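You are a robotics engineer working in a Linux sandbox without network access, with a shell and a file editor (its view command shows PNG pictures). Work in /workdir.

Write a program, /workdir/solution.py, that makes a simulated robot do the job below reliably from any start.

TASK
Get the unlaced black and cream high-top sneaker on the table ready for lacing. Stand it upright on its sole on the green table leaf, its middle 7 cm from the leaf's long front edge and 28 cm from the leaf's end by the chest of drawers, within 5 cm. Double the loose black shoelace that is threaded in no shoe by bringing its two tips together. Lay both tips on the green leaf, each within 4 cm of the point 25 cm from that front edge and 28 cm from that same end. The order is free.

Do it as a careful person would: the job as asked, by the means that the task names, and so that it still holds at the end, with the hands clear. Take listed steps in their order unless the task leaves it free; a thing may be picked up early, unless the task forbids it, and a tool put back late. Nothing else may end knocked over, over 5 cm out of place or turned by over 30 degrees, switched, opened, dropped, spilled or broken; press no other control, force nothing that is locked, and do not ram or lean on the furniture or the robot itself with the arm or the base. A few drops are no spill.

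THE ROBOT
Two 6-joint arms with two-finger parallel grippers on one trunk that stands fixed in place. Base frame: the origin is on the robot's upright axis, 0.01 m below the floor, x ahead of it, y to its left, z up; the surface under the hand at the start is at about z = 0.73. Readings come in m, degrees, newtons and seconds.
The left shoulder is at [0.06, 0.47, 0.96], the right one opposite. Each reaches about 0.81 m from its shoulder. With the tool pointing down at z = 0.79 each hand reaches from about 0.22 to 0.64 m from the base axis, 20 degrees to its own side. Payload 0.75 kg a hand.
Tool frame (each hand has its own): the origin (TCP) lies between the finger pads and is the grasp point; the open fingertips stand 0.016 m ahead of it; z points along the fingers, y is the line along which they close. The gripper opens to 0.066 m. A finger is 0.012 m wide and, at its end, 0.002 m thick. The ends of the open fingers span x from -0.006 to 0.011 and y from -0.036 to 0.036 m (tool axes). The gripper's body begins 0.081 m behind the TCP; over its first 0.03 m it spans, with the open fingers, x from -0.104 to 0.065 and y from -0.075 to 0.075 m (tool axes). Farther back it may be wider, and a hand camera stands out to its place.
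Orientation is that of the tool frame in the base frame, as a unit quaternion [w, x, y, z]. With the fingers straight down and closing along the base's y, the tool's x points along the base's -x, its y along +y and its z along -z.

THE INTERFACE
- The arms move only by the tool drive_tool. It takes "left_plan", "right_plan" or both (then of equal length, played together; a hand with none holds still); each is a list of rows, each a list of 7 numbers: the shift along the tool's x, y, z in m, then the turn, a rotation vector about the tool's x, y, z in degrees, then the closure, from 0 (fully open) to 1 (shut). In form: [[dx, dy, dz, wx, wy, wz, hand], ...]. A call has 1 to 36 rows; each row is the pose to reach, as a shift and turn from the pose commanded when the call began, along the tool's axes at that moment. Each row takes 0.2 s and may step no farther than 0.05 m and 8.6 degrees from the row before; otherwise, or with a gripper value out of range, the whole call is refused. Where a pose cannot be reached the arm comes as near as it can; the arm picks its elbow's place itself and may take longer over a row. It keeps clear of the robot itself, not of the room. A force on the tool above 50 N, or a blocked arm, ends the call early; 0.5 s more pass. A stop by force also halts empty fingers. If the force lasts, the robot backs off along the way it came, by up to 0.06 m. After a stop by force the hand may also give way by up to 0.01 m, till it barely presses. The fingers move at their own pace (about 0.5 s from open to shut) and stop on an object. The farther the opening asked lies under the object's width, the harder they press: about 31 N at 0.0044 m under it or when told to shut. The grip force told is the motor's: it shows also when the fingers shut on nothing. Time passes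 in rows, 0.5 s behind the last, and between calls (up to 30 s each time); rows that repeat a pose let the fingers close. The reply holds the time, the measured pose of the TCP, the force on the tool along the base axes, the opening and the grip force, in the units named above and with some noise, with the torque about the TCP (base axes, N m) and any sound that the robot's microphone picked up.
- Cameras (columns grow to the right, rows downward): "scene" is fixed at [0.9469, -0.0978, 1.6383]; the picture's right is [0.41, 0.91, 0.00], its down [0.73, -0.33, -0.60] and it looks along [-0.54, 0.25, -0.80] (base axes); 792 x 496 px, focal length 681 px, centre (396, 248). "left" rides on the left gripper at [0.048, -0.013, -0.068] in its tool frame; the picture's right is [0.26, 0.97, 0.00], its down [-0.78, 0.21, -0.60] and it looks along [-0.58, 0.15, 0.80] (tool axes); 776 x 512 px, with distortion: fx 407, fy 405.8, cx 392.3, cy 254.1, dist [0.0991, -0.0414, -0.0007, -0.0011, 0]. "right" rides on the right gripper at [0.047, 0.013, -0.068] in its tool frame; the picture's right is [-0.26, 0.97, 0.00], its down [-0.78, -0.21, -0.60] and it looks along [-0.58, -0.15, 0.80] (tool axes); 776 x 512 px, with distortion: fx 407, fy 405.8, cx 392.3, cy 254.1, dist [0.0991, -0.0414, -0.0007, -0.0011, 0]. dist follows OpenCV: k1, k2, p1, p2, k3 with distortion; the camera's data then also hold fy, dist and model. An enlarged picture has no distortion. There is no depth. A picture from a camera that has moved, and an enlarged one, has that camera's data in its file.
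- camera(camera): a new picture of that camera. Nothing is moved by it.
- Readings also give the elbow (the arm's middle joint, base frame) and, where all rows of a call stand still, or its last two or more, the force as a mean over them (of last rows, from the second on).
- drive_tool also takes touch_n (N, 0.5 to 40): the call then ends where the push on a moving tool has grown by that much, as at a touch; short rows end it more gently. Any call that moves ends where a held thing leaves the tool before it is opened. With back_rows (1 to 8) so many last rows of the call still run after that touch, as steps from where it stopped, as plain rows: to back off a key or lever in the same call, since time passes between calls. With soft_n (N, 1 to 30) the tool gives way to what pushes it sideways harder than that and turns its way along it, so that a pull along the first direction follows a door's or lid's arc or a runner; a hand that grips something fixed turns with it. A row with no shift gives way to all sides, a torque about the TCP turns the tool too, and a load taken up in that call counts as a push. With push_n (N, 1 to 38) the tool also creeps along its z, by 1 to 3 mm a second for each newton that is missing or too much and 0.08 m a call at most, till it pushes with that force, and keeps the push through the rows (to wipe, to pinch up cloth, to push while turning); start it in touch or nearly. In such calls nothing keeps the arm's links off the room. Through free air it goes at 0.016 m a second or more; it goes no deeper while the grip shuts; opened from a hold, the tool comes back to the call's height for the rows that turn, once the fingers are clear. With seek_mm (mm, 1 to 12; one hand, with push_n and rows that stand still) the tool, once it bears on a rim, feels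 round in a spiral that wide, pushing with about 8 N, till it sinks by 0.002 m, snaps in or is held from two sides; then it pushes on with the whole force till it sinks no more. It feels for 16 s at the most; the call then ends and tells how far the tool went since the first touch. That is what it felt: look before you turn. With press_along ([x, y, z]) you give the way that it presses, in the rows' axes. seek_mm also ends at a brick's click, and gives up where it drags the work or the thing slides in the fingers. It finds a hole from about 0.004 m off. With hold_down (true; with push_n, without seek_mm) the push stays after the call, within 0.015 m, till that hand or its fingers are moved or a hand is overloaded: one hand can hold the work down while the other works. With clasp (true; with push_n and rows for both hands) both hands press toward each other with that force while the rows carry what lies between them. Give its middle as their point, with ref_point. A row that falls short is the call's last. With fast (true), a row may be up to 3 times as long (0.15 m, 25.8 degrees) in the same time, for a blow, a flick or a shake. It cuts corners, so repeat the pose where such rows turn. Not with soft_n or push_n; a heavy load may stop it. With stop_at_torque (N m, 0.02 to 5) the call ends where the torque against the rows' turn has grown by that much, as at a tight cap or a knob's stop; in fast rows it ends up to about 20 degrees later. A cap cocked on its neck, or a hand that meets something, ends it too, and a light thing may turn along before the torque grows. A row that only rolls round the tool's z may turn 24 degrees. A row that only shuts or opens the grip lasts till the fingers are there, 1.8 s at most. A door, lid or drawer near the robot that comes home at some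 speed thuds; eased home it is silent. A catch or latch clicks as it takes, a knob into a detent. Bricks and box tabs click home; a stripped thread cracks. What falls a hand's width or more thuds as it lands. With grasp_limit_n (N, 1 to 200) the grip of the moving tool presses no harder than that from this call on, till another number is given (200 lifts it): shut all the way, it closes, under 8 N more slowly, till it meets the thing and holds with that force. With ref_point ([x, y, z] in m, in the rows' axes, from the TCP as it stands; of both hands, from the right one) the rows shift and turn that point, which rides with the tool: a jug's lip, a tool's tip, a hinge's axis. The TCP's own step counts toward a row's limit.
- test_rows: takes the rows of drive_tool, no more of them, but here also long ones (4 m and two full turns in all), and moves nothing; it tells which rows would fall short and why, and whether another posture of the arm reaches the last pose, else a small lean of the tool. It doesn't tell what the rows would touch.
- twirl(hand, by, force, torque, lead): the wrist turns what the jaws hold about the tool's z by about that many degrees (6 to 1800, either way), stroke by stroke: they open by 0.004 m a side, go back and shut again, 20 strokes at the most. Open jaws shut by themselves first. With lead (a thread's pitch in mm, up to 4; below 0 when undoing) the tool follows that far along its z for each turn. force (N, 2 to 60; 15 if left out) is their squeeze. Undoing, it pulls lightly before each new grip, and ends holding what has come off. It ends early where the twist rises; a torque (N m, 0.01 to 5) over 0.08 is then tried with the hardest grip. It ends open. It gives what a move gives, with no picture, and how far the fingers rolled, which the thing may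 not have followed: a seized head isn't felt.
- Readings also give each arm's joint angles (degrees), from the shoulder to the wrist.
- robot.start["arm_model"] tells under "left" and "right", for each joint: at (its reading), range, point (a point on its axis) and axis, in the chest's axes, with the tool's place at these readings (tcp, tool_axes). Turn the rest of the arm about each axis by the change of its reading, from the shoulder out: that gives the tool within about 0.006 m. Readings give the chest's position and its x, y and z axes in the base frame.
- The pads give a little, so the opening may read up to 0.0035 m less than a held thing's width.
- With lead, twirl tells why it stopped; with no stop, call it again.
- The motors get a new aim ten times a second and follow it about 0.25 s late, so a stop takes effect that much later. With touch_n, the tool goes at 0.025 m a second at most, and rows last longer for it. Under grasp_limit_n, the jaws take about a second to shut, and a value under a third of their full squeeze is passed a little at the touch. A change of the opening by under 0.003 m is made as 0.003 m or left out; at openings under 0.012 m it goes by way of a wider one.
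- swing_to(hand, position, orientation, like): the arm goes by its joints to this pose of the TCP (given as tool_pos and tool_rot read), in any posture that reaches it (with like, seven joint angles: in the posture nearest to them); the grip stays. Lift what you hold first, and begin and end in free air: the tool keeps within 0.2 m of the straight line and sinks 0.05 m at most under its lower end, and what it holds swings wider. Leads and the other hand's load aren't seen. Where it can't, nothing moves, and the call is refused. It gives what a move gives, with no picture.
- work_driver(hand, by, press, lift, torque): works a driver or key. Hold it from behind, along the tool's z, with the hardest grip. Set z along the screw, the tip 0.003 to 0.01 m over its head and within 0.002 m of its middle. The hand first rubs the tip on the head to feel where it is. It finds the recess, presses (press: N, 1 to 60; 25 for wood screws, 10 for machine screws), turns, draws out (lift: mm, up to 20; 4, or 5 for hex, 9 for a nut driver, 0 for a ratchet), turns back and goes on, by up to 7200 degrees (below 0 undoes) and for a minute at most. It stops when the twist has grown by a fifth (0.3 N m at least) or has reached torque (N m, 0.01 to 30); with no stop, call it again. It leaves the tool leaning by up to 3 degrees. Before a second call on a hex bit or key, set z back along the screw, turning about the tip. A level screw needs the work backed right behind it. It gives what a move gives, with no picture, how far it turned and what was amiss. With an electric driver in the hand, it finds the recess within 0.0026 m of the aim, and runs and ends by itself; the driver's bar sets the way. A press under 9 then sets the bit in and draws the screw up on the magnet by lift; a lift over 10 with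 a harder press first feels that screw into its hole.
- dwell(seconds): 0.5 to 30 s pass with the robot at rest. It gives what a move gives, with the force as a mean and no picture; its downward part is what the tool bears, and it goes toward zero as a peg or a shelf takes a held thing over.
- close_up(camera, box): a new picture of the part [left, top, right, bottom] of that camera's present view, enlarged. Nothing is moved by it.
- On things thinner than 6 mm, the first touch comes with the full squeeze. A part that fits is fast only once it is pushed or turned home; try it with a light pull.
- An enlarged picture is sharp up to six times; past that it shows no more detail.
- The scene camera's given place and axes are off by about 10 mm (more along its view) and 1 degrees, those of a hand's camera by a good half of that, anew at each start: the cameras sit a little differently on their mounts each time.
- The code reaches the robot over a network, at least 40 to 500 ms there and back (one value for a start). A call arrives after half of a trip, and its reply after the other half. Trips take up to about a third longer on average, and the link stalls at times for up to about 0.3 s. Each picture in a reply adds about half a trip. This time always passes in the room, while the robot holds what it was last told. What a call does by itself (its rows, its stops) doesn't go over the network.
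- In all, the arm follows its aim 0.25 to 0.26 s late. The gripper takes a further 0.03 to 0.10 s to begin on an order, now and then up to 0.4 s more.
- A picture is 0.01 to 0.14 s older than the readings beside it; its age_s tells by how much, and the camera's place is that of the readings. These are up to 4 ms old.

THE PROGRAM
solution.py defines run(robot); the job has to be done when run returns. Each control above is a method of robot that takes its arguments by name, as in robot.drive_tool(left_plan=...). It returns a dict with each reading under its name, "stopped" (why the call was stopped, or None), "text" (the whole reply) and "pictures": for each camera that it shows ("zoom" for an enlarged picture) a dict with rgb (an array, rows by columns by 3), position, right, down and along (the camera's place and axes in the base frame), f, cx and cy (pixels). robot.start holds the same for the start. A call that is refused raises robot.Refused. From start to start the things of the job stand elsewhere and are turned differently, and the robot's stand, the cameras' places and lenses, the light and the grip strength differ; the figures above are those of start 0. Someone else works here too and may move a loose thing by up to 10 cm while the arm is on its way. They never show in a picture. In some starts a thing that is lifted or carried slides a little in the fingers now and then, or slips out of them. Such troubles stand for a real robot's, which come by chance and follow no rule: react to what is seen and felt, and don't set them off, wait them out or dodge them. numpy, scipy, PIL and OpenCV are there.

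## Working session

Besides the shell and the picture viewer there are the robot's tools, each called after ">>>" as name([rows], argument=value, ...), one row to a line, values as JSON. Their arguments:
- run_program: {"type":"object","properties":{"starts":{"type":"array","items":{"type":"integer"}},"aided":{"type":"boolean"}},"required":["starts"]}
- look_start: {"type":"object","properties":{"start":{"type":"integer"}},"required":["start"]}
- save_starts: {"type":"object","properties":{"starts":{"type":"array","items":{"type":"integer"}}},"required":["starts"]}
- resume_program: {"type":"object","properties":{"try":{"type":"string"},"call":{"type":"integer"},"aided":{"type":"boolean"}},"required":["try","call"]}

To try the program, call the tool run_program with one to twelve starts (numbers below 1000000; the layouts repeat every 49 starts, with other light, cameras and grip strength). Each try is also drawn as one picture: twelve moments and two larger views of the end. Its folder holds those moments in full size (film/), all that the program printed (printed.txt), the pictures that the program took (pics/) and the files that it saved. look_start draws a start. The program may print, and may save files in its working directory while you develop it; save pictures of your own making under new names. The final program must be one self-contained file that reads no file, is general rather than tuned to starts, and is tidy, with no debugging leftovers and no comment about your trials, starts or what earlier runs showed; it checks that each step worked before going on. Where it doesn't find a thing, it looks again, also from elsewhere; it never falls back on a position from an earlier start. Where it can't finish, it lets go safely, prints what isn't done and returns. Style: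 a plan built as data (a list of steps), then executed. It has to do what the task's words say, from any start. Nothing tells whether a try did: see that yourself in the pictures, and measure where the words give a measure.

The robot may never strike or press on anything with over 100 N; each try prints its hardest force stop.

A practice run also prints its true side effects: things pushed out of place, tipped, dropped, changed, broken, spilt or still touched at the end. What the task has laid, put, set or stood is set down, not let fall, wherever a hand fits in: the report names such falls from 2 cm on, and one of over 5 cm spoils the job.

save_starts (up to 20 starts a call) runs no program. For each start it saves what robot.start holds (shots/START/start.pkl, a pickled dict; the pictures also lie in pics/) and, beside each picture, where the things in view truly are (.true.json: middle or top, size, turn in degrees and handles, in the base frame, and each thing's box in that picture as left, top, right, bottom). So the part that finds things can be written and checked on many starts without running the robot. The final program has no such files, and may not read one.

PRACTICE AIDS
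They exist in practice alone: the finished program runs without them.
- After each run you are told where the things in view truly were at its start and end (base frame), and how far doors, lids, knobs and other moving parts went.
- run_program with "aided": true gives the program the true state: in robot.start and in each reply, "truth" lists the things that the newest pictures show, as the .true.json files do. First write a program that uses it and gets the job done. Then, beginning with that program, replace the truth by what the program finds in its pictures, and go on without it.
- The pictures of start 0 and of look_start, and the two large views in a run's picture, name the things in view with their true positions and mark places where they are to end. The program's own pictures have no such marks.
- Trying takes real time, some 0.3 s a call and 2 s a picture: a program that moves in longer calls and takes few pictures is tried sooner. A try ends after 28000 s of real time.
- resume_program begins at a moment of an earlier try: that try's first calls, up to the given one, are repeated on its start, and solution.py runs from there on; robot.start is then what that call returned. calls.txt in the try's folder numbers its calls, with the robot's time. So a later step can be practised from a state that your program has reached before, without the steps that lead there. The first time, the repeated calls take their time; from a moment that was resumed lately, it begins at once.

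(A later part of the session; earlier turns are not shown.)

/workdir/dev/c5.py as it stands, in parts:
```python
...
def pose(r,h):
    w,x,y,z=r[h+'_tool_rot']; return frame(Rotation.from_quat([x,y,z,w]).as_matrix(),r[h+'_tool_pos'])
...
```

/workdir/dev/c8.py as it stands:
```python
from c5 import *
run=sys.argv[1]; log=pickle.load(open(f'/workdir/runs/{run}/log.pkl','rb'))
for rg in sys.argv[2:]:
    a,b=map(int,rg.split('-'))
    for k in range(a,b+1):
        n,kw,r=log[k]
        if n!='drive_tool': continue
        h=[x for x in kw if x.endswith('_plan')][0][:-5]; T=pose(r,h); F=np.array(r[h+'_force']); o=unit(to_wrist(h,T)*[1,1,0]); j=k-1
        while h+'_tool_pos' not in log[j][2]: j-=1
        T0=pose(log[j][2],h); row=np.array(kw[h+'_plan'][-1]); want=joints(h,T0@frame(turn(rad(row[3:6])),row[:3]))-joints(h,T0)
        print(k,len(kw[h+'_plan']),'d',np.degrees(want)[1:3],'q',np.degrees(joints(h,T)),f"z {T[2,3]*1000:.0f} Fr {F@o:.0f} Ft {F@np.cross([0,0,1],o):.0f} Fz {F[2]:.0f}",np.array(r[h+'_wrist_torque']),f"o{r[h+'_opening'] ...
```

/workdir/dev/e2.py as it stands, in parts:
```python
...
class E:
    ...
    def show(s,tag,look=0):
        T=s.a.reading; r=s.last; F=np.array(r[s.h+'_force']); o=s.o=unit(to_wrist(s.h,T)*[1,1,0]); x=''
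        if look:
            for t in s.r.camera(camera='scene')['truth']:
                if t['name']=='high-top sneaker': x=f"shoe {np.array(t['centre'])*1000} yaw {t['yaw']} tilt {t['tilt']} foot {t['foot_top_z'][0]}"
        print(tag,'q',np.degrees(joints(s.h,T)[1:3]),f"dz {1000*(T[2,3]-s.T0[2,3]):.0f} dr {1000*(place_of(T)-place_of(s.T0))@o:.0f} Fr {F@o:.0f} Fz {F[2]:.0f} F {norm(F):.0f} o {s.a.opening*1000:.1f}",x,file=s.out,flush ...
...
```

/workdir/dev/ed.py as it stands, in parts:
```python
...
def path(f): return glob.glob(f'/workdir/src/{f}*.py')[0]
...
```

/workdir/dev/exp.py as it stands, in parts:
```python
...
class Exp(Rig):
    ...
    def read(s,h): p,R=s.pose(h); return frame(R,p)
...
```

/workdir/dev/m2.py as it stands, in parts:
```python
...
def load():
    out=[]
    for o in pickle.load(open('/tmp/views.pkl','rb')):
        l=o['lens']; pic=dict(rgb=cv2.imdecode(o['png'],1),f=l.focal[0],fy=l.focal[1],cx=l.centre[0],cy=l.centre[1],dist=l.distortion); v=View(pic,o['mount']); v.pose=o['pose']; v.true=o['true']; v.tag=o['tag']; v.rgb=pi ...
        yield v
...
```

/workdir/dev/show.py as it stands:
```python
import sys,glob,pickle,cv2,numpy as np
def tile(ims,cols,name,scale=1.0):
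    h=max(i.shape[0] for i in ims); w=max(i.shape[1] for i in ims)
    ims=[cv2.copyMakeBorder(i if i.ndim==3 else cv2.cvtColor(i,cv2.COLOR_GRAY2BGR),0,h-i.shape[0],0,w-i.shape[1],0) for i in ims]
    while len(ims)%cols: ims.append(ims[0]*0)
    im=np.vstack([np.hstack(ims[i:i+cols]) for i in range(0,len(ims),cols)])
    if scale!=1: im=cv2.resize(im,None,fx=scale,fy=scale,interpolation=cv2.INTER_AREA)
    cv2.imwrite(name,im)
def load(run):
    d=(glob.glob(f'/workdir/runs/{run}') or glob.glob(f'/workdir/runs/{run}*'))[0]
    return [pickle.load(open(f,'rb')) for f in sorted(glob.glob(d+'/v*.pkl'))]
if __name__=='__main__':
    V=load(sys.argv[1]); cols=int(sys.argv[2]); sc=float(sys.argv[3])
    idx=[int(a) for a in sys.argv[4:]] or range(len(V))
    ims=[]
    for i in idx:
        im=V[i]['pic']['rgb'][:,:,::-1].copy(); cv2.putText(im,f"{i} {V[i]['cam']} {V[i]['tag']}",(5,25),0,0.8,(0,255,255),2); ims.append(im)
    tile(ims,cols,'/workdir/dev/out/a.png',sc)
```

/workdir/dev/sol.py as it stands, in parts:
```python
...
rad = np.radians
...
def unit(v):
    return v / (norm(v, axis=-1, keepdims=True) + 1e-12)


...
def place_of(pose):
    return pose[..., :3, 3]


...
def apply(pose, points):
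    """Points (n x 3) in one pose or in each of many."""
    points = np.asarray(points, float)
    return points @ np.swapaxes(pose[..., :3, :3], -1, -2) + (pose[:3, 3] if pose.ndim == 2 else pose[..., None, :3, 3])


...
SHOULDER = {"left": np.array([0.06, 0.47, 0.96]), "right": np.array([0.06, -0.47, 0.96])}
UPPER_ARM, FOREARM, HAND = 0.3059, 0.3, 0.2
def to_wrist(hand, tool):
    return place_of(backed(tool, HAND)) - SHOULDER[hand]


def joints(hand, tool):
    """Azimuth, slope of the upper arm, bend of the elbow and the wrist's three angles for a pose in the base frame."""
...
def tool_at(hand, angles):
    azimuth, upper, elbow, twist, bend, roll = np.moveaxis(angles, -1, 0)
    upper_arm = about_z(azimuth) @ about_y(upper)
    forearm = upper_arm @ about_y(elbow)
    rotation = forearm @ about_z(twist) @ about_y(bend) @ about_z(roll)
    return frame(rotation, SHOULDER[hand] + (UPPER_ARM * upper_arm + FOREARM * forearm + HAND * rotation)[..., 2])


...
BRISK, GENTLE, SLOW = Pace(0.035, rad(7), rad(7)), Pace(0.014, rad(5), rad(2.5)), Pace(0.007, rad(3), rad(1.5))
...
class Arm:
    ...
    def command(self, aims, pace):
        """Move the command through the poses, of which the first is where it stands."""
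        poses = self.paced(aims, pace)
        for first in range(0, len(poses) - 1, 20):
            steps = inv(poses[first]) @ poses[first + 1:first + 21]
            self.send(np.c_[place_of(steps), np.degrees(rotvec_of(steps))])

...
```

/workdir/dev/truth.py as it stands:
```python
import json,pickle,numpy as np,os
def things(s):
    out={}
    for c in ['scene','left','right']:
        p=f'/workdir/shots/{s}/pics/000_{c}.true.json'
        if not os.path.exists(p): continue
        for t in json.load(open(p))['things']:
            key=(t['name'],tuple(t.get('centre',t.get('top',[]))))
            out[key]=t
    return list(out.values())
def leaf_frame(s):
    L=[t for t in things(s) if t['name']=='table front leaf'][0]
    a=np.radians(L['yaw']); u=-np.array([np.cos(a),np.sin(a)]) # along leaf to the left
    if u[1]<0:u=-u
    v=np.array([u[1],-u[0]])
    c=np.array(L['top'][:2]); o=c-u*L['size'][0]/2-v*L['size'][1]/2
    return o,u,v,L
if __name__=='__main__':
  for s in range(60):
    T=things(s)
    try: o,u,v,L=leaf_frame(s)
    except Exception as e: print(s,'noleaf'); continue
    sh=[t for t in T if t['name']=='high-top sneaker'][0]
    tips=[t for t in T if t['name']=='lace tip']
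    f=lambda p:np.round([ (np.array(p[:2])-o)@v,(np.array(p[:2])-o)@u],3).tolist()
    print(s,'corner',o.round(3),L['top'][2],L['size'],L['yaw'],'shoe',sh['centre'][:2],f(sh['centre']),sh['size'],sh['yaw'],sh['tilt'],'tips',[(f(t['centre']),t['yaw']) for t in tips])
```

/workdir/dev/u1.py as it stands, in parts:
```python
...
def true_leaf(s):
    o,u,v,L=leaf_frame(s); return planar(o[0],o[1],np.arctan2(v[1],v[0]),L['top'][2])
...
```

```bash
cd /workdir/dev; python3 c8.py 021_start1 23-30 56-61; python3 c8.py 021_start48 24-30; echo; grep -n "grip right" ../runs/021_start6/diag.txt | head -2;  python3 c8.py 021_start6 24-34; python3 c8.py 021_start5 24-34
```

```text
23 3 d [ 3.  -3.6] q [  33.5   56.7   53.9  -24.    31.  -126.1] z 874 Fr -26 Ft 0 Fz 1 [ 0.1 -0.3  0.1] o50.0  
24 3 d [ 3.5 -3.9] q [  33.1   59.9   50.3  -23.    31.3 -127.4] z 861 Fr -27 Ft -0 Fz 2 [ 0.2 -0.3  0.1] o50.0  
25 4 d [ 3.9 -5. ] q [  32.8   64.    45.   -21.8   32.4 -128.8] z 848 Fr -29 Ft -0 Fz 2 [ 0.1 -0.3  0.2] o50.0  
26 3 d [0. 0.] q [  32.7   64.1   44.8  -21.4   32.3 -130. ] z 847 Fr -4 Ft 1 Fz 4 [-0.3  0.2  0. ] o22.1  
27 6 d [-5.3 -0.5] q [  32.5   63.8   44.4  -19.8   35.3 -131.9] z 847 Fr 13 Ft 1 Fz -19 [ 0.1 -0.9  0.1] o21.2  
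28 5 d [-2.5  0.2] q [  32.6   63.8   44.5  -19.8   35.4 -132.8] z 847 Fr 19 Ft 1 Fz 3 [-0.1  0.5  0.1] o21.1 in row 4  he force on the to
29 2 d [1.7 0.6] q [  32.6   63.8   44.4  -20.    35.5 -132.5] z 847 Fr -29 Ft -1 Fz 10 [ 0.2 -0.3  0.2] o21.1  
30 1 d [0.4 0.3] q [  32.6   63.9   44.3  -20.    35.5 -132.5] z 847 Fr -13 Ft -0 Fz 15 [-0.2  0.7  0.1] o20.9  
56 4 d [ 3.5 -4.6] q [  34.7   58.3   57.   -44.8   26.  -104.1] z 860 Fr -22 Ft 1 Fz 5 [-0.2  0.1 -0.1] o49.9  
57 4 d [ 3.5 -4.7] q [  34.    61.8   52.   -40.8   26.4 -108.8] z 850 Fr -26 Ft -1 Fz 4 [ 0.2 -0.2  0.2] o49.9  
58 3 d [0. 0.] q [  34.    61.9   51.7  -40.1   26.6 -110.3] z 849 Fr -15 Ft -0 Fz 6 [-0.1  0.   0.1] o21.6  
59 6 d [-5.3 -0.4] q [  33.9   61.3   52.   -37.3   28.2 -113.4] z 850 Fr 27 Ft 0 Fz -21 [ 0.1 -0.8  0.2] o21.4  
60 5 d [-2.3 -0.7] q [  34.2   61.2   51.4  -36.3   30.1 -114.9] z 851 Fr -2 Ft -1 Fz -2 [ 0.3 -0.6  0.2] o21.4 in row 5  he arm was blocked
61 2 d [1.7 0.6] q [  34.3   61.2   51.7  -37.1   29.7 -114.9] z 850 Fr -11 Ft -1 Fz 10 [-0.1 -0.2  0.1] o21.4  
24 3 d [ 3.2 -3.7] q [  42.8   58.7   54.9  -47.1   32.1 -109.1] z 864 Fr -21 Ft 1 Fz 4 [-0.2  0.  -0.2] o50.0  
25 3 d [ 3.2 -4. ] q [  42.2   62.3   50.4  -45.3   31.9 -111.5] z 852 Fr -24 Ft -0 Fz 4 [ 0.2 -0.2  0.3] o50.0  
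26 3 d [0. 0.] q [  42.1   62.3   50.3  -45.1   31.8 -111.8] z 853 Fr -6 Ft 2 Fz 4 [-0.4  0.2 -0.4] o20.0  
27 6 d [-5.3 -0.5] q [  42.    61.7   50.3  -41.7   33.7 -116. ] z 853 Fr 28 Ft 0 Fz -19 [ 0.2 -0.6  0.2] o19.6  
28 5 d [-2.4 -0.4] q [  42.1   61.7   50.4  -41.7   34.  -116.7] z 852 Fr -9 Ft 0 Fz -1 [ 0.1 -0.7  0.2] o19.6 in row 4  he force on the to
29 2 d [1.7 0.6] q [  42.2   61.7   50.6  -42.8   34.1 -115.5] z 852 Fr -1 Ft 2 Fz 12 [-0.8  0.5 -0.6] o19.6  
30 1 d [ 0.5 -0.1] q [  42.2   61.7   50.8  -43.    33.6 -115.8] z 852 Fr -12 Ft 4 Fz 13 [-0.8  1.  -0.3] o19.6  

6:[24 47s p6] grip right 0.0171 (384,289,127|87) [-8. -8.  4.]
26:[103 179s p13] grip right 0.0015 (241,107,16|-79) [-12. -11.  24.]
24 3 d [0. 0.] q [ 37.   61.6  50.   39.6  42.1 111.6] z 844 Fr -12 Ft -1 Fz 4 [-0.   0.2  0. ] o17.1  
25 6 d [-5.3 -0.5] q [ 37.2  59.7  49.9  37.6  44.2 114.2] z 862 Fr 14 Ft 0 Fz -13 [ 0.5 -0.1 -0.2] o17.1  
26 2 d [-1.  -0.3] q [ 36.7  58.9  49.9  37.6  45.  114.4] z 870 Fr 2 Ft 1 Fz -14 [ 0.4 -0.2 -0.2] o17.1  
27 8 d [-3.2  6.5] q [37.8 55.5 55.9 43.3 50.8 99.5] z 873 Fr 26 Ft -0 Fz -11 [ 0.3 -0.1 -0.2] o17.1  
28 7 d [-1.7  3.3] q [38.6 53.6 59.1 45.2 59.7 86. ] z 874 Fr 24 Ft 0 Fz -12 [ 0.3  0.1 -0.3] o16.1  
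29 13 d [-1.3  2.8] q [41.4 52.1 62.1 41.5 76.8 64.8] z 873 Fr 24 Ft 0 Fz -11 [ 0.1  0.1 -0.3] o15.6  
30 10 d [ 3.1 -2.5] q [45.4 52.1 60.5 32.2 93.2 46. ] z 880 Fr -19 Ft 1 Fz -3 [ 0.   0.1 -0.3] o15.6  
31 12 d [ 2.9 -3.7] q [ 51.1  54.9  56.9  19.2 105.1  25.9] z 874 Fr -19 Ft -0 Fz -4 [ 0.  -0.  -0.2] o15.6  
32 12 d [ 2.7 -5. ] q [ 58.3  57.2  52.4   3.1 111.9   3.4] z 876 Fr -21 Ft -1 Fz -4 [-0.  -0.2 -0.1] o15.6  
33 12 d [ 2.9 -5.3] q [ 66.1  60.1  46.8 -13.3 114.  -20.3] z 878 Fr -22 Ft -0 Fz -2 [-0.6 -0.1 -0.3] o15.6  
34 3 d [0.8 1.6] q [ 66.4  60.7  48.1 -13.4 112.  -20.6] z 866 Fr 4 Ft -1 Fz 1 [-0.7 -0.2 -0.1] o15.6  
24 3 d [ 3.1 -2.9] q [-44.5  58.   52.3  19.   37.4 125.5] z 855 Fr -20 Ft -1 Fz 2 [0.2 0.1 0. ] o50.1  
25 3 d [ 3.2 -3.2] q [-44.2  60.9  49.8  18.9  36.9 125.7] z 840 Fr -25 Ft -0 Fz 3 [0.3 0.1 0. ] o50.1  
26 3 d [0. 0.] q [-43.9  61.   49.6  18.9  36.9 126.4] z 840 Fr -15 Ft -0 Fz 4 [ 0.4  0.3 -0.1] o20.7  
27 6 d [-5.3 -0.5] q [-43.9  59.5  49.1  17.7  39.9 128.2] z 854 Fr -3 Ft 0 Fz -14 [-0.1 -0.6 -0.1] o20.4  
28 3 d [-1.4  0.5] q [-44.   58.1  49.1  17.8  40.5 128. ] z 870 Fr 17 Ft 1 Fz -11 [ 0.  -0.4 -0.1] o20.4  
29 6 d [-4.5  9. ] q [-47.8  53.2  57.9  28.5  41.4 108.5] z 873 Fr 29 Ft 2 Fz -10 [-0.1 -0.4 -0.2] o20.4  
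30 5 d [-2.9  6. ] q [-50.6  50.1  63.9  34.8  44.7  94.3] z 871 Fr 26 Ft 2 Fz -10 [-0.1 -0.3 -0.1] o20.4  
31 6 d [-4.4  8.4] q [-57.   45.8  71.7  41.   53.6  72.8] z 872 Fr 25 Ft 0 Fz -11 [ 0.  -0.2 -0.1] o20.4  
32 6 d [-2.6  5. ] q [-62.7  43.7  75.8  40.5  63.9  55.9] z 871 Fr 22 Ft 1 Fz -12 [ 0.2 -0.2 -0.3] o20.4  
33 6 d [-1.7  3.1] q [-68.3  41.3  79.8  36.3  73.5  41.5] z 873 Fr 21 Ft 2 Fz -10 [ 0.1 -0.1 -0.3] o20.4  
34 6 d [-0.1  0.4] q [-72.4  41.3  79.8  29.2  82.6  28.5] z 873 Fr 19 Ft 1 Fz -10 [ 0.1  0.  -0.3] o20.4  
```

```bash
cd /workdir/dev; python3 c8.py 021_start1 31-36; python3 c8.py 021_start48 31-36; python3 c8.py 021_start6 35-41;  python3 - <<'E'
import pickle
log=pickle.load(open('/workdir/runs/021_start1/log.pkl','rb'))
for k in (26,27,28,59,60):
    n,kw,r=log[k]; print(k,r['stopped'],r['right_joint angles'],r['right_elbow'],r['right_force'],r['time_s'],{a:b for a,b in r.items() if 'sound' in a})
print(r.keys())
E
sed -n 25,30p ../runs/021_start1/calls.txt | cut -c1-400
```

```text
31 3 d [0. 0.] q [  32.5   65.    44.7  -19.9   34.6 -132.2] z 832 Fr 8 Ft 1 Fz 5 [-0.3  0.3 -0.1] o49.9  
32 8 d [-17.   12.5] q [  33.8   50.4   57.5  -20.3   36.3 -131.3] z 908 Fr 26 Ft -1 Fz -4 [ 0.2 -0.2  0.1] o49.9  
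33 3 d [0. 0.] q [  33.8   50.3   57.7  -20.    36.4 -131.5] z 908 Fr 29 Ft 0 Fz -2 [-0.1  0.3 -0.1] o65.9  
34 20 d [-15.2  -3.4] q [ 38.6  35.   54.  -12.3  54.  -50.4] z 1060 Fr 27 Ft -1 Fz 5 [ 0.1 -0.3  0.1] o65.9  
35 20 d [-15.    9.4] q [44.9 19.5 63.5 -8.  59.5 66.3] z 1128 Fr 22 Ft -0 Fz 8 [-0.1 -0.   0. ] o65.9  
36 20 d [-12.7   7.8] q [ 50.7   6.7  71.   -4.6  64.2 166.3] z 1171 Fr 17 Ft -1 Fz 10 [ 0.3 -0.1  0.1] o65.9  
31 3 d [0. 0.] q [  42.1   61.7   50.5  -41.9   34.  -116.9] z 852 Fr -6 Ft -1 Fz -2 [ 0.2 -0.2  0.2] o49.6  
32 8 d [-16.1  11.7] q [  44.6   49.1   62.7  -42.2   36.  -115. ] z 908 Fr 22 Ft -1 Fz -5 [ 0.2 -0.2  0.3] o49.6  
33 3 d [0. 0.] q [  44.6   48.9   63.   -42.    35.9 -114.8] z 908 Fr 24 Ft -1 Fz -6 [0.1 0.  0. ] o65.6  
34 20 d [-16.1  -3.8] q [ 46.   32.7  59.1 -23.6  52.4 -40.4] z 1059 Fr 16 Ft -1 Fz -0 [ 0.1 -0.3  0.2] o65.6  
35 20 d [-14.5   6.8] q [ 48.4  17.8  66.  -12.4  59.1  77.4] z 1129 Fr 19 Ft -1 Fz 6 [ 0.1 -0.2  0. ] o65.6  
36 18 d [-10.9   5.2] q [ 50.    6.7  70.6  -3.4  64.4 165.1] z 1174 Fr 15 Ft -1 Fz 7 [ 0.3 -0.2  0.1] o65.6  
35 2 d [ 1.2 -0.7] q [ 66.1  61.2  48.  -13.1 111.1 -21. ] z 861 Fr -15 Ft -0 Fz 8 [ 0.2 -0.1  0.1] o15.6  
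36 2 d [0.9 0.1] q [ 66.1  61.5  47.8 -12.9 111.2 -20.5] z 859 Fr -17 Ft -4 Fz 13 [ 0.9 -0.1  0.2] o15.6  
37 2 d [0.7 0.8] q [ 66.3  62.5  47.8 -13.  110.5 -18.4] z 850 Fr -6 Ft -3 Fz 12 [ 0.6 -0.2 -0. ] o15.6  
38 1 d [0.3 0.5] q [ 66.4  62.6  47.8 -13.2 110.5 -18.5] z 850 Fr 17 Ft 1 Fz 21 [-0.5  0.1 -0.5] o15.4  
39 1 d [0.2 0.5] q [ 66.4  62.2  48.4 -13.3 110.  -19.5] z 850 Fr 15 Ft 0 Fz 27 [-1.1  0.1 -0.3] o15.4  
40 3 d [0. 0.] q [ 66.5  62.2  48.4 -13.3 110.1 -19.3] z 850 Fr -16 Ft -0 Fz -0 [ 0.4 -0.1  0.1] o50.3  
41 9 d [  2.4 -19.2] q [ 68.2  63.7  34.7 -13.5 120.9 -20.1] z 902 Fr -28 Ft 0 Fz -0 [ 0.4 -0.1  0. ] o50.3  
26 None [32.7, 53.0, 0.0, 55.8, -21.5, 32.5, -129.9] [0.2919, -0.3209, 1.0931] [-3.5, -1.6, 3.6] 60.6 {}
27 None [32.5, 52.6, 0.0, 55.6, -19.8, 35.3, -132.0] [0.2909, -0.3222, 1.0949] [10.2, 7.5, -19.0] 62.9 {}
28 stopped in row 4 (right hand): the force on the tool passed its limit at 50 N (the readings are from after the stop); the commanded pose is now the measured one [32.6, 52.6, 0.0, 55.6, -19.9, 35.3, -132.8] [0.2909, -0.3222, 1.0949] [16.0, 11.0, 2.9] 64.4 {}
59 None [33.9, 50.1, 0.0, 63.1, -37.2, 28.2, -113.6] [0.283, -0.3201, 1.107] [22.6, 15.6, -21.2] 139.5 {}
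60 stopped in row 5 (right hand): the arm was blocked; the commanded pose is now the measured one [34.2, 50.0, 0.0, 62.7, -36.3, 30.0, -114.9] [0.282, -0.3191, 1.107] [-1.1, -1.7, -1.6] 141.8 {}
dict_keys(['stopped', 'time_s', 'left_tool_pos', 'left_tool_rot', 'left_force', 'left_wrist_torque', 'left_opening', 'left_finger_force', 'left_joint angles', 'left_elbow', 'right_tool_pos', 'right_tool_rot', 'right_force', 'right_wrist_torque', 'right_opening', 'right_finger_force', 'right_joint angles', 'right_elbow', "right joints allow a turn about the tool's z of", 'chest position', 'chest axes', 'stops so far', 'stopped in row 5 (right hand)', 'truth', 'pictures'])
25 59.0 s drive_tool
26 60.6 s drive_tool
27 60.8 s camera
28 62.9 s drive_tool
29 64.4 s drive_tool
30 65.6 s drive_tool
```

```bash
cd /workdir/dev; cat > c9.py <<'E'
from c5 import *
import glob
for d in sorted(sum([glob.glob(f'/workdir/runs/{a}*/') for a in sys.argv[1:]],[])):
    log=pickle.load(open(d+'log.pkl','rb')); was={}
    for k,(n,kw,r) in enumerate(log):
        if n!='drive_tool': continue
        h=[x for x in kw if x.endswith('_plan')][0][:-5]; c=kw[h+'_plan'][-1][6]
        if c==1 and was.get(h)!=1 and r[h+'_opening']>0.008:
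            T=pose(r,h); q=np.degrees(joints(h,T)); w=to_wrist(h,T); o=unit(w*[1,1,0]); s=f"{d.split('/')[-2]} {k} {h[0]} up {q[1]:.1f} e {q[2]:.1f} wr {w@o:.3f} tcp {(place_of(T)-SHOULDER[h])@o:.3f}"
            for j in (1,2,3):
                if k+j>=len(log) or log[k+j][0]!='drive_tool': break
                r2=log[k+j][2]; T2=pose(r2,h); F=np.array(r2[h+'_force']); tq=np.cross(place_of(T2)-SHOULDER[h],F)+r2[h+'_wrist_torque']
                s+=f" | d{np.degrees(joints(h,T2))[1]-q[1]:.1f} T{tq@np.cross([0,0,1],o):.1f} {'STOP' if r2['stopped'] else ''}"
                if r2['stopped']: break
            print(s)
        was[h]=c
E
python3 c9.py 021
```

```text
021_start1 26 r up 64.1 e 44.8 wr 0.559 tcp 0.686 | d-0.3 T10.7  | d-0.4 T-3.7 STOP
021_start1 58 r up 61.9 e 51.7 wr 0.545 tcp 0.681 | d-0.6 T10.6  | d-0.7 T0.6 STOP
021_start1 89 r up 61.3 e 50.6 wr 0.547 tcp 0.673 | d-0.6 T10.8  | d-0.6 T15.2  | d-0.6 T1.9 STOP
021_start1 121 r up 61.4 e 49.9 wr 0.548 tcp 0.661 | d-0.7 T11.3  | d-0.6 T1.2 STOP
021_start1 152 r up 60.7 e 50.6 wr 0.546 tcp 0.645 | d-0.4 T7.9  | d-0.5 T2.3 STOP
021_start1 183 r up 61.6 e 49.1 wr 0.550 tcp 0.642 | d-0.5 T10.4  | d-0.4 T1.6 STOP
021_start1 214 r up 60.3 e 49.9 wr 0.547 tcp 0.648 | d-0.4 T9.5  | d-0.2 T0.4 STOP
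021_start1 245 r up 61.4 e 49.6 wr 0.549 tcp 0.637 | d-2.2 T5.2  | d-2.5 T9.2  | d-2.4 T10.4 
021_start10 27 l up 58.5 e 52.2 wr 0.541 tcp 0.631 | d-1.5 T5.2  | d-2.7 T8.7  | d-6.9 T3.3 
021_start10 66 l up 29.9 e 101.7 wr 0.377 tcp 0.365 | d-2.7 T5.9  | d-4.4 T5.0  | d-4.5 T3.8 
021_start12 26 l up 57.8 e 49.6 wr 0.545 tcp 0.613 | d-2.3 T3.8  | d-2.5 T8.9  | d-3.1 T7.3 
021_start18 127 r up 56.9 e 51.6 wr 0.541 tcp 0.634 | d-0.6 T5.6  | d-2.0 T7.4  | d-2.8 T2.5 
021_start18 168 r up 32.7 e 93.8 wr 0.406 tcp 0.380 | d-2.5 T5.8  | d-3.9 T6.0  | d-3.9 T5.8 
021_start20 26 l up 69.1 e 35.7 wr 0.576 tcp 0.708 | d-0.0 T7.7  | d0.2 T4.9  | d0.3 T4.0 
021_start20 59 r up 50.1 e 64.5 wr 0.507 tcp 0.519 | d-1.7 T5.6  | d-2.9 T7.3  | d-4.4 T2.0 
021_start22 53 r up 68.7 e 30.7 wr 0.581 tcp 0.648 | d0.4 T7.3  | d0.2 T0.5  | d0.0 T6.8 
021_start22 82 l up 52.2 e 60.0 wr 0.520 tcp 0.566 | d-2.2 T5.3  | d-2.7 T6.9  | d-3.3 T5.2 
021_start28 56 r up 54.7 e 56.0 wr 0.530 tcp 0.615 | d-0.7 T1.9  | d-2.5 T6.2  | d-3.1 T5.5 
021_start28 98 r up 37.1 e 88.1 wr 0.430 tcp 0.415 | d-2.2 T6.0  | d-3.6 T2.9  | d-3.6 T4.7 
021_start28 271 r up 43.2 e 77.2 wr 0.468 tcp 0.459 | d-2.1 T6.1  | d-3.3 T6.5  | d-3.7 T6.7 
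021_start28 406 r up 38.1 e 86.4 wr 0.436 tcp 0.421 | d-2.2 T6.4  | d-3.7 T6.3  | d-3.7 T5.0 
021_start30 27 r up 62.5 e 46.6 wr 0.555 tcp 0.688 | d-2.0 T7.7  | d-2.0 T10.8  | d-2.0 T7.5 
021_start30 64 r up 61.6 e 49.7 wr 0.549 tcp 0.692 | d-0.7 T12.0  | d-0.7 T16.6  | d-0.7 T0.2 STOP
021_start30 97 r up 61.6 e 49.9 wr 0.548 tcp 0.684 | d-0.6 T11.3  | d-0.6 T0.6 STOP
021_start30 127 l up 70.6 e 29.2 wr 0.584 tcp 0.664 | d0.3 T3.6  | d0.6 T6.5  | d0.3 T-2.9 
021_start30 158 r up 50.8 e 60.5 wr 0.517 tcp 0.544 | d-2.3 T4.1  | d-3.2 T2.0  | d-4.0 T2.3 
021_start41 28 r up 56.2 e 52.5 wr 0.538 tcp 0.637 | d-0.6 T4.8  | d-1.6 T6.6  | d-3.1 T4.3 
021_start41 62 r up 51.3 e 60.3 wr 0.518 tcp 0.514 | d-1.8 T6.8  | d-3.1 T7.1  | d-4.1 T2.1 
021_start48 26 r up 62.3 e 50.3 wr 0.548 tcp 0.676 | d-0.6 T9.3  | d-0.6 T1.3 STOP
021_start48 58 r up 62.5 e 50.2 wr 0.548 tcp 0.670 | d-0.4 T10.9  | d-0.4 T0.6 STOP
021_start48 90 r up 61.3 e 50.0 wr 0.548 tcp 0.669 | d-0.3 T9.8  | d-0.4 T1.4 STOP
021_start48 122 r up 60.2 e 51.9 wr 0.544 tcp 0.662 | d-0.5 T10.3  | d-0.5 T1.8 STOP
021_start48 154 r up 60.1 e 52.0 wr 0.543 tcp 0.656 | d-0.5 T9.9  | d-0.5 T14.6  | d-0.6 T5.3 
021_start48 188 r up 58.5 e 52.9 wr 0.540 tcp 0.631 | d-0.4 T9.9  | d-0.5 T1.6 STOP
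021_start48 220 r up 59.1 e 51.6 wr 0.543 tcp 0.630 | d-0.4 T8.0  | d-0.4 T1.3 STOP
021_start48 251 r up 59.2 e 49.7 wr 0.547 tcp 0.639 | d-0.6 T8.0  | d-0.6 T1.6 STOP
021_start5 26 l up 61.0 e 49.6 wr 0.548 tcp 0.658 | d-1.5 T9.2  | d-2.9 T5.7  | d-7.9 T3.3 
021_start6 24 r up 61.6 e 50.0 wr 0.548 tcp 0.648 | d-2.0 T6.5  | d-2.7 T8.7  | d-6.2 T4.3 
```

```bash
cd /workdir/dev; cat e2.py; cat stub.py; cat c5.py | head -20; cat ../runs/021_start1/printed.txt | head; ls ../runs/020_start1; python3 c9.py 014 015 019 020 2>&1 | tail -30
```

```text
import sys; sys.path.insert(0,'/workdir/dev')
from sol import *
np.set_printoptions(precision=1,suppress=True,linewidth=200)
class E:
    def __init__(s,robot,h):
        a=s.a=Arm.__new__(Arm); a.robot=robot; a.hand=h; a.closure=1.0; a.lead=rad([0,1.2,0,0,0,0]); s.h=h; s.r=robot; s.out=open('exp.txt','w')
        note=a.note
        def n(r): s.last=r; note(r)
        a.note=n; n(robot.start); s.T0=a.reading; s.show('start',1)
    def show(s,tag,look=0):
        T=s.a.reading; r=s.last; F=np.array(r[s.h+'_force']); o=s.o=unit(to_wrist(s.h,T)*[1,1,0]); x=''
        if look:
            for t in s.r.camera(camera='scene')['truth']:
                if t['name']=='high-top sneaker': x=f"shoe {np.array(t['centre'])*1000} yaw {t['yaw']} tilt {t['tilt']} foot {t['foot_top_z'][0]}"
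        print(tag,'q',np.degrees(joints(s.h,T)[1:3]),f"dz {1000*(T[2,3]-s.T0[2,3]):.0f} dr {1000*(place_of(T)-place_of(s.T0))@o:.0f} Fr {F@o:.0f} Fz {F[2]:.0f} F {norm(F):.0f} o {s.a.opening*1000:.1f}",x,file=s.out,flush=True)
    def go(s,dr,dz,pace=SLOW,look=0):
        try: s.a.drive([shifted(s.T0,dr*s.o+[0,0,dz])],pace); s.show(f'{dr} {dz}',look)
        except Setback as e: s.show(f'{dr} {dz} STOP',look)
import sys; sys.path.insert(0,'/workdir/dev')
from wrap import run
import sys,pickle
from sol import *
np.set_printoptions(precision=1,suppress=True,linewidth=200)
def pose(r,h):
    w,x,y,z=r[h+'_tool_rot']; return frame(Rotation.from_quat([x,y,z,w]).as_matrix(),r[h+'_tool_pos'])
def torques(r,h):
    return joint_twists(h,pose(r,h))@np.r_[r[h+'_wrist_torque'],r[h+'_force']]
def track(run,h):
    log=pickle.load(open(f'/workdir/runs/{run}/log.pkl','rb')); C=pose(log[0][2],h); out=[]
    for i,(n,kw,r) in enumerate(log):
        if n=='drive_tool' and h+'_plan' in kw:
            row=np.array(kw[h+'_plan'][-1]); C=C@frame(turn(rad(row[3:6])),row[:3])
            if r['stopped']: break
            out.append((i,joints(h,pose(r,h)),joints(h,C),torques(r,h),np.array(r[h+'_force']),r))
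    return out
if __name__=='__main__':
    for run in sys.argv[1:]:
        for h in HANDS:
            o=track(run,h); lag=np.degrees(np.array([c-q for i,q,c,t,F,r in o])); T=np.array([t for i,q,c,t,F,r in o]); el=np.degrees([q[2] for i,q,*_ in o])
            for name,m in (('bent',el>55),('far',el<=55)):
stand the sneaker at its place: the right hand was stopped: 
stand the sneaker at its place: the right hand was stopped: 
stand the sneaker at its place: the right hand was stopped: 
stand the sneaker at its place: the right hand was stopped: 
stand the sneaker at its place: the right hand was stopped: 
stand the sneaker at its place: the right hand was stopped: 
stand the sneaker at its place: the right hand was stopped: 
stand the sneaker at its place: the right hand was stopped: 
Not done: stand the sneaker at its place; lay one lace tip a
calls.txt
diag.txt
film
film.png
log.pkl
moves.txt
pics
printed.txt
solution.py
014_start1 94 r up 67.9 e 30.8 wr 0.580 tcp 0.609 | d0.2 T6.8  | d0.3 T1.1  | d0.4 T8.2 
014_start1 129 r up 69.7 e 28.2 wr 0.584 tcp 0.605 | d0.0 T7.8  | d0.2 T3.4  | d0.1 T8.0 
014_start1 189 r up 66.7 e 33.3 wr 0.576 tcp 0.608 | d0.1 T8.1  | d0.0 T7.5  | d0.1 T9.1 
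014_start1 224 r up 67.8 e 32.0 wr 0.579 tcp 0.605 | d0.1 T6.8  | d0.1 T1.4  | d0.2 T5.2 STOP
014_start1 258 r up 66.2 e 33.0 wr 0.576 tcp 0.618 | d0.1 T7.3  | d0.2 T8.8  | d0.1 T5.0 STOP
014_start28 27 r up 71.7 e 23.4 wr 0.589 tcp 0.636 | d-0.2 T4.8  | d-0.3 T2.1  | d-2.7 T-2.2 STOP
014_start28 115 r up 64.8 e 34.5 wr 0.573 tcp 0.601 | d-0.0 T7.2  | d-0.1 T7.4  | d-0.1 T0.8 
014_start28 150 r up 64.9 e 35.3 wr 0.572 tcp 0.592 | d-0.0 T6.8  | d-0.1 T3.3  | d-0.1 T2.6 
014_start28 187 r up 64.7 e 35.6 wr 0.572 tcp 0.583 | d0.0 T6.5  | d0.0 T5.3  | d-0.0 T5.1 
014_start28 222 r up 61.2 e 42.1 wr 0.560 tcp 0.563 | d-0.0 T6.5  | d-0.1 T7.5  | d0.0 T2.6 STOP
014_start28 256 r up 60.0 e 42.4 wr 0.558 tcp 0.549 | d0.1 T6.7  | d-1.0 T6.2  | d-7.7 T1.9 
015_start1 26 r up 78.1 e 14.4 wr 0.599 tcp 0.679 | d0.4 T9.7  | d-0.2 T-0.2 STOP
015_start1 57 r up 76.6 e 17.5 wr 0.597 tcp 0.683 | d0.5 T-6.9 STOP
015_start1 87 r up 76.6 e 17.3 wr 0.597 tcp 0.684 | d-1.0 T-2.3 STOP
015_start1 117 r up 76.6 e 17.7 wr 0.597 tcp 0.685 | d-0.4 T-4.8 STOP
015_start1 147 r up 74.3 e 21.9 wr 0.593 tcp 0.681 | d0.1 T10.7  | d-0.1 T-4.0 STOP
015_start1 178 r up 73.4 e 23.6 wr 0.591 tcp 0.678 | d0.1 T-5.4 STOP
015_start1 208 r up 72.8 e 24.9 wr 0.590 tcp 0.678 | d-0.2 T9.6  | d-0.3 T-2.9 STOP
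015_start1 239 r up 74.8 e 20.9 wr 0.594 tcp 0.667 | d-0.0 T5.6  | d-0.9 T-1.0  | d-0.8 T-0.9 STOP
015_start28 28 r up 70.5 e 25.5 wr 0.587 tcp 0.635 | d-1.1 T8.6  | d-1.0 T3.0 STOP
015_start28 61 r up 64.8 e 35.7 wr 0.572 tcp 0.628 | d-0.8 T7.5  | d-1.6 T4.6 STOP
015_start28 97 r up 66.8 e 32.2 wr 0.577 tcp 0.603 | d-0.5 T6.3  | d-0.6 T8.2  | d-0.6 T5.0 STOP
015_start28 133 r up 65.1 e 36.0 wr 0.572 tcp 0.579 | d-0.1 T7.2  | d-0.3 T3.2 STOP
015_start28 186 r up 60.7 e 43.1 wr 0.558 tcp 0.544 | d-1.4 T7.8  | d-3.7 T1.6  | d-5.3 T2.1 
015_start28 385 r up 45.8 e 70.9 wr 0.487 tcp 0.475 | d-2.7 T5.8  | d-3.4 T6.2  | d-7.3 T2.5 
Traceback (most recent call last):
  File "/workdir/dev/c9.py", line 4, in <module>
    log=pickle.load(open(d+'log.pkl','rb')); was={}
                    ~~~~^^^^^^^^^^^^^^^^^^
FileNotFoundError: [Errno 2] No such file or directory: '/workdir/runs/019_start1/log.pkl'
```

```bash
cd /workdir/dev; cat > e3.py <<'E'
from e2 import *
def run(robot):
    e=E(robot,'right'); a=e.a; cmd=joints('right',a.reading)+a.lead
    def T():
        F=np.array(e.last['right_force']); return (np.cross(place_of(a.reading)-SHOULDER['right'],F)+e.last['right_wrist_torque'])@np.cross([0,0,1],e.o)
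    def j(d,tag,look=0):
        nonlocal cmd
        new=cmd+rad(d)
        try: a.command(tool_at('right',np.linspace(cmd,new,3)),SLOW)
        except Setback as s: print('STOP',s,file=e.out); new=joints('right',a.reading)
        cmd=new; e.show(f'{tag} lag {np.degrees(cmd-joints("right",a.reading))[[1,2,4]]} T{T():.1f}',look)
    def test():
        q0=joints('right',a.reading)[1]
        for k in range(7):
            j([0,-1,0,0,0,0],' up')
            if T()>12 or q0-joints('right',a.reading)[1]>rad(2): break
        j([0,np.degrees(joints('right',a.reading)[1]-cmd[1])-1,0,0,0,0],'back')
    j([0,-2.2,0,0,0,0],'ease')
    j([0,0,-12,0,0,0],'flex',1)
    test()
    for k in range(3):
        j([0,0,-3,0,15,0],'wrist',1)
        test()
E
cat > ../solution.py <<'E'
import sys; sys.path.insert(0,'/workdir/dev')
from e3 import run
E
```

```text
(no output)
```

>>> resume_program(try="021_start1", call=26, aided=true)

```text
start 1: the program ran to its end; ended at 114 s after 42 calls; force stops 7, the hardest at 50 N; side effects: hightop is still touched; picture: runs/022_start1/film.png
truly, at the start (base frame, m): high-top sneaker middle [0.56, -0.091, 0.792], turned 172.0 degrees; table front leaf top [0.407, 0.32, 0.717], turned -93.0 degrees; lace tip middle [0.468, 0.153, 0.718], turned -178.0 degrees; lace tip middle [0.43, -0.234, 0.718], turned 157.0 degrees; left-foot high-top tongue middle [0.556, -0.091, 0.805], turned to -0.6 degrees (shut -14.0, open 5.0); shoelace middle [0.694, 0.045, 0.718]; brass wire brush middle [0.691, 0.308, 0.721], turned 5.0 degrees; brass wire brush middle [0.689, 0.326, 0.73], turned 8.0 degrees; steel wire brush middle [0.692, 0.342, 0.721], turned 7.0 degrees; scrubbing brush middle [0.69, 0.369, 0.734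], turned 6.0 degrees
truly, at the end (base frame, m): high-top sneaker middle [0.529, -0.131, 0.874], turned 151.0 degrees; table front leaf top [0.407, 0.32, 0.717], turned -93.0 degrees; lace tip middle [0.468, 0.153, 0.718], turned -178.0 degrees; left-foot high-top tongue middle [0.529, -0.128, 0.887], turned to -0.9 degrees (shut -14.0, open 5.0); tin lid middle [0.79, -0.079, 0.722], turned -93.0 degrees; shoelace middle [0.696, 0.045, 0.718]; shoe wax tin middle [0.798, 0.004, 0.725], turned -83.0 degrees; brush pot middle [0.927, -0.137, 0.764], turned -93.0 degrees; measuring jug middle [1.008, -0.006, 0.789], turned 57.0 degrees
truly, parts that move: left-foot high-top tongue turns from -14 (shut) to 5 (open) degrees: -0.6 at the start, -0.9 to -0.6 on the way, -0.9 at the end
```

```bash
cd /workdir; cat runs/022*/exp.txt
```

```text
start q [64.1 44.9] dz 0 dr 0 Fr -4 Fz 4 F 6 o 22.1 shoe [560. -90. 793.] yaw 172.0 tilt 0 foot 0.717
ease lag [-1.   0.2 -0.3] T1.6 q [64.1 44.7] dz 0 dr -0 Fr 18 Fz -4 F 19 o 21.6 
flex lag [-1.2 -0.4 -0.3] T7.5 q [64.3 33.3] dz 84 dr 40 Fr -18 Fz -10 F 21 o 21.4 shoe [608. -60. 866.] yaw 170.0 tilt 12 foot 0.763
 up lag [-2.2  0.4 -0.7] T8.2 q [64.3 32.5] dz 89 dr 42 Fr -5 Fz -12 F 12 o 21.4 
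 up lag [-3.3  0.5 -0.8] T9.3 q [64.4 32.4] dz 90 dr 42 Fr 10 Fz -14 F 17 o 21.4 
 up lag [-4.2  0.4 -0.8] T10.4 q [64.3 32.5] dz 90 dr 42 Fr 28 Fz -16 F 32 o 21.4 
STOP the right hand was stopped: stopped in row 2 (right hand): the force on the tool passed its limit at 50 N (the readings are from after the stop); the commanded pose is now the measured one
 up lag [0. 0. 0.] T-0.7 q [64.4 32.1] dz 90 dr 42 Fr 10 Fz 0 F 10 o 21.4 
 up lag [-0.9 -0.7  0.1] T1.0 q [64.3 32.9] dz 86 dr 40 Fr 25 Fz -2 F 25 o 21.4 
 up lag [-1.9 -0.8  0.1] T7.9 q [64.3 33. ] dz 85 dr 40 Fr -8 Fz -11 F 14 o 21.4 
 up lag [-3.  -0.5 -0.1] T5.6 q [64.4 32.7] dz 86 dr 40 Fr 33 Fz -9 F 34 o 21.4 
back lag [-0.9 -0.7  0.2] T6.1 q [64.3 32.9] dz 86 dr 40 Fr -18 Fz -8 F 19 o 21.4 
wrist lag [-0.9 -1.4  0.4] T8.0 q [64.3 30.5] dz 72 dr 10 Fr -23 Fz -11 F 25 o 21.4 shoe [586. -90. 862.] yaw 165.0 tilt 2 foot 0.781
 up lag [-2.  -0.2 -0.3] T8.4 q [64.4 29.4] dz 77 dr 11 Fr -16 Fz -12 F 20 o 21.4 
 up lag [-2.9  0.1 -0.2] T2.6 q [64.3 29. ] dz 81 dr 13 Fr 43 Fz -5 F 43 o 21.4 
STOP the right hand was stopped: stopped in row 2 (right hand): the force on the tool passed its limit at 50 N (the readings are from after the stop); the commanded pose is now the measured one
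 up lag [0. 0. 0.] T0.6 q [64.3 29.3] dz 78 dr 12 Fr -7 Fz -1 F 7 o 21.4 
 up lag [-1.1  0.1 -0.4] T0.9 q [64.4 29.2] dz 77 dr 11 Fr 21 Fz -2 F 21 o 21.4 
 up lag [-2.  -0.  -0.3] T4.6 q [64.4 29.4] dz 77 dr 11 Fr 10 Fz -7 F 13 o 21.4 
 up lag [-3.  -0.1 -0.3] T5.5 q [64.4 29.5] dz 77 dr 11 Fr 24 Fz -9 F 25 o 21.4 
STOP the right hand was stopped: stopped in row 2 (right hand): the force on the tool passed its limit at 50 N (the readings are from after the stop); the commanded pose is now the measured one
 up lag [0. 0. 0.] T-1.3 q [64.4 29.8] dz 75 dr 11 Fr 15 Fz 1 F 15 o 21.4 
back lag [-1.1  0.1 -0.4] T3.5 q [64.5 29.6] dz 74 dr 10 Fr 5 Fz -6 F 7 o 21.4 
wrist lag [-1.  -0.3  0.2] T6.0 q [64.4 27. ] dz 69 dr -25 Fr -9 Fz -9 F 13 o 21.4 shoe [ 558. -118.  867.] yaw 160.0 tilt 12 foot 0.771
 up lag [-2.   0.4 -0.6] T4.1 q [64.4 26.3] dz 72 dr -25 Fr 13 Fz -7 F 15 o 21.4 
 up lag [-3.   0.5 -0.5] T4.4 q [64.4 26.3] dz 72 dr -25 Fr 29 Fz -9 F 30 o 21.4 
STOP the right hand was stopped: stopped in row 2 (right hand): the force on the tool passed its limit at 50 N (the readings are from after the stop); the commanded pose is now the measured one
 up lag [0. 0. 0.] T4.0 q [64.6 26. ] dz 72 dr -26 Fr -18 Fz -6 F 19 o 21.4 
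 up lag [-0.8 -0.5  0.5] T4.6 q [64.3 26.5] dz 72 dr -26 Fr -8 Fz -7 F 11 o 21.4 
 up lag [-1.8 -0.4  0.3] T2.3 q [64.4 26.4] dz 72 dr -26 Fr 20 Fz -5 F 21 o 21.4 
 up lag [-2.9 -0.  -0.1] T7.4 q [64.5 26. ] dz 72 dr -26 Fr 3 Fz -12 F 12 o 21.4 
STOP the right hand was stopped: stopped in row 2 (right hand): the force on the tool passed its limit at 50 N (the readings are from after the stop); the commanded pose is now the measured one
 up lag [0. 0. 0.] T4.3 q [64.4 26.4] dz 71 dr -27 Fr -22 Fz -6 F 23 o 21.4 
back lag [-1.   0.   0.1] T5.2 q [64.4 26.4] dz 71 dr -27 Fr -12 Fz -8 F 15 o 21.2 
wrist lag [-1.  -1.3  1.5] T2.8 q [64.4 24.8] dz 67 dr -67 Fr 15 Fz -6 F 16 o 19.4 shoe [ 530. -131.  870.] yaw 151.0 tilt 14 foot 0.766
 up lag [-2.2  0.3 -0.2] T8.4 q [64.6 23.1] dz 73 dr -68 Fr -14 Fz -14 F 20 o 19.3 
 up lag [-3.2  0.   0.2] T1.5 q [64.6 23.4] dz 72 dr -67 Fr 39 Fz -5 F 39 o 19.3 
STOP the right hand was stopped: stopped in row 2 (right hand): the force on the tool passed its limit at 50 N (the readings are from after the stop); the commanded pose is now the measured one
 up lag [0. 0. 0.] T3.1 q [64.7 23.5] dz 71 dr -67 Fr -14 Fz -5 F 15 o 19.3 
 up lag [-0.8 -0.7  0.4] T0.9 q [64.4 24.2] dz 70 dr -68 Fr 18 Fz -3 F 19 o 19.3 
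 up lag [-1.8 -0.3 -0. ] T6.0 q [64.5 23.8] dz 71 dr -68 Fr -1 Fz -10 F 10 o 19.3 
 up lag [-2.9 -0.3  0.1] T3.9 q [64.5 23.7] dz 71 dr -68 Fr 25 Fz -8 F 26 o 19.3 
STOP the right hand was stopped: stopped in row 2 (right hand): the force on the tool passed its limit at 50 N (the readings are from after the stop); the commanded pose is now the measured one
 up lag [0. 0. 0.] T2.1 q [64.5 23.9] dz 71 dr -68 Fr -11 Fz -3 F 11 o 19.3 
back lag [-1.1  0.2 -0.2] T4.9 q [64.5 23.8] dz 71 dr -68 Fr -14 Fz -8 F 16 o 19.3 
```

```bash
cd /workdir/dev; cat > c10.py <<'E'
from c5 import *
import glob,re
from u1 import true_leaf
def load(h,T,com,W=5):
    q=joints(h,T); w=to_wrist(h,T); o=unit(w*[1,1,0])
    return 1.6*np.sin(q[1]-0.1)+7.2*UPPER_ARM*np.sin(q[1])+1.33*np.sin(q[1]+q[2])+6.9*(w@o+0.1*T[:3,2]@o)+W*(com-SHOULDER[h])@o,(com-SHOULDER[h])@o
if __name__=='__main__':
  for d in sorted(sum([glob.glob(f'/workdir/runs/{a}*/') for a in sys.argv[1:]],[])):
    log=pickle.load(open(d+'log.pkl','rb')); was={}; L=true_leaf(int(d.split('start')[-1][:-1]))
    peeks={int(m[1]):np.array(eval(m[2]))/1000 for m in re.finditer(r'\[(\d+) .*peek pinch \((.*?)\|',open(d+'diag.txt').read())}
    for k,p in peeks.items():
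        n,kw,r=log[k]; h=[x for x in kw if x.endswith('_plan')][0][:-5]; T=pose(r,h); q=np.degrees(joints(h,T))
        g,c=load(h,T,apply(L,p)); s=f"{d.split('/')[-2]} {k} {h[0]} e {q[2]:.0f} com {c:.2f} load {g:.2f}"
        for j in (1,2,3,4):
            r2=log[k+j][2]; s+=f" d{np.degrees(joints(h,pose(r2,h)))[1]-q[1]:.1f} {'STOP' if r2['stopped'] else ''}"
            if r2['stopped']: break
        print(s)
E
python3 c10.py 021
```

```text
021_start1 26 r e 45 com 0.63 load 12.03 d-0.3  d-0.4 STOP
021_start1 58 r e 52 com 0.63 load 11.87 d-0.6  d-0.7 STOP
021_start1 89 r e 51 com 0.62 load 11.78 d-0.6  d-0.6  d-0.6 STOP
021_start1 121 r e 50 com 0.61 load 11.71 d-0.7  d-0.6 STOP
021_start1 152 r e 51 com 0.61 load 11.63 d-0.4  d-0.5 STOP
021_start1 183 r e 49 com 0.62 load 11.70 d-0.5  d-0.4 STOP
021_start1 214 r e 50 com 0.62 load 11.67 d-0.4  d-0.2 STOP
021_start1 245 r e 50 com 0.61 load 11.65 d-2.2  d-2.5  d-2.4  d-2.4 STOP
021_start10 27 l e 52 com 0.70 load 11.95 d-1.5  d-2.7  d-6.9  d-11.2 
021_start10 66 l e 102 com 0.48 load 7.70 d-2.7  d-4.4  d-4.5  d-3.9 
021_start12 26 l e 50 com 0.64 load 11.57 d-2.3  d-2.5  d-3.1  d-5.7 
021_start18 127 r e 52 com 0.64 load 11.61 d-0.6  d-2.0  d-2.8  d-7.2 
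021_start18 168 r e 94 com 0.50 load 8.20 d-2.5  d-3.9  d-3.9  d-4.2 
021_start20 26 l e 36 com 0.64 load 12.40 d-0.0  d0.2  d0.3  d0.3 
021_start20 59 r e 65 com 0.49 load 10.00 d-1.7  d-2.9  d-4.4  d-5.7 
021_start22 53 r e 31 com 0.70 load 12.55 d0.4  d0.2  d0.0  d-0.6 
021_start22 82 l e 60 com 0.51 load 10.41 d-2.2  d-2.7  d-3.3  d-4.1 
021_start28 56 r e 56 com 0.65 load 11.46 d-0.7  d-2.5  d-3.1  d-6.4 
021_start28 98 r e 88 com 0.54 load 8.84 d-2.2  d-3.6  d-3.6  d-3.6 
021_start28 271 r e 77 com 0.54 load 9.55 d-2.1  d-3.3  d-3.7  d-4.2 
021_start28 406 r e 86 com 0.54 load 8.98 d-2.2  d-3.7  d-3.7  d-3.7 
021_start30 27 r e 47 com 0.62 load 11.93 d-2.0  d-2.0  d-2.0  d-2.1 STOP
021_start30 64 r e 50 com 0.63 load 11.95 d-0.7  d-0.7  d-0.7 STOP
021_start30 97 r e 50 com 0.64 load 11.94 d-0.6  d-0.6 STOP
021_start30 127 l e 29 com 0.65 load 12.39 d0.3  d0.6  d0.3  d0.4 
021_start30 158 r e 61 com 0.49 load 10.17 d-2.3  d-3.2  d-4.0  d-5.8 
021_start41 28 r e 53 com 0.70 load 11.86 d-0.6  d-1.6  d-3.1  d-6.5 
021_start41 62 r e 60 com 0.62 load 10.77 d-1.8  d-3.1  d-4.1  d-6.2 
021_start48 26 r e 50 com 0.63 load 11.90 d-0.6  d-0.6 STOP
021_start48 58 r e 50 com 0.63 load 11.89 d-0.4  d-0.4 STOP
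021_start48 90 r e 50 com 0.63 load 11.86 d-0.3  d-0.4 STOP
021_start48 122 r e 52 com 0.63 load 11.76 d-0.5  d-0.5 STOP
021_start48 154 r e 52 com 0.64 load 11.76 d-0.5  d-0.5  d-0.6  d-2.6 STOP
021_start48 188 r e 53 com 0.62 load 11.54 d-0.4  d-0.5 STOP
021_start48 220 r e 52 com 0.63 load 11.61 d-0.4  d-0.4 STOP
021_start48 251 r e 50 com 0.63 load 11.67 d-0.6  d-0.6 STOP
021_start5 26 l e 50 com 0.61 load 11.72 d-1.5  d-2.9  d-7.9  d-10.9 
021_start6 24 r e 50 com 0.62 load 11.71 d-2.0  d-2.7  d-6.2  d-8.0 
```

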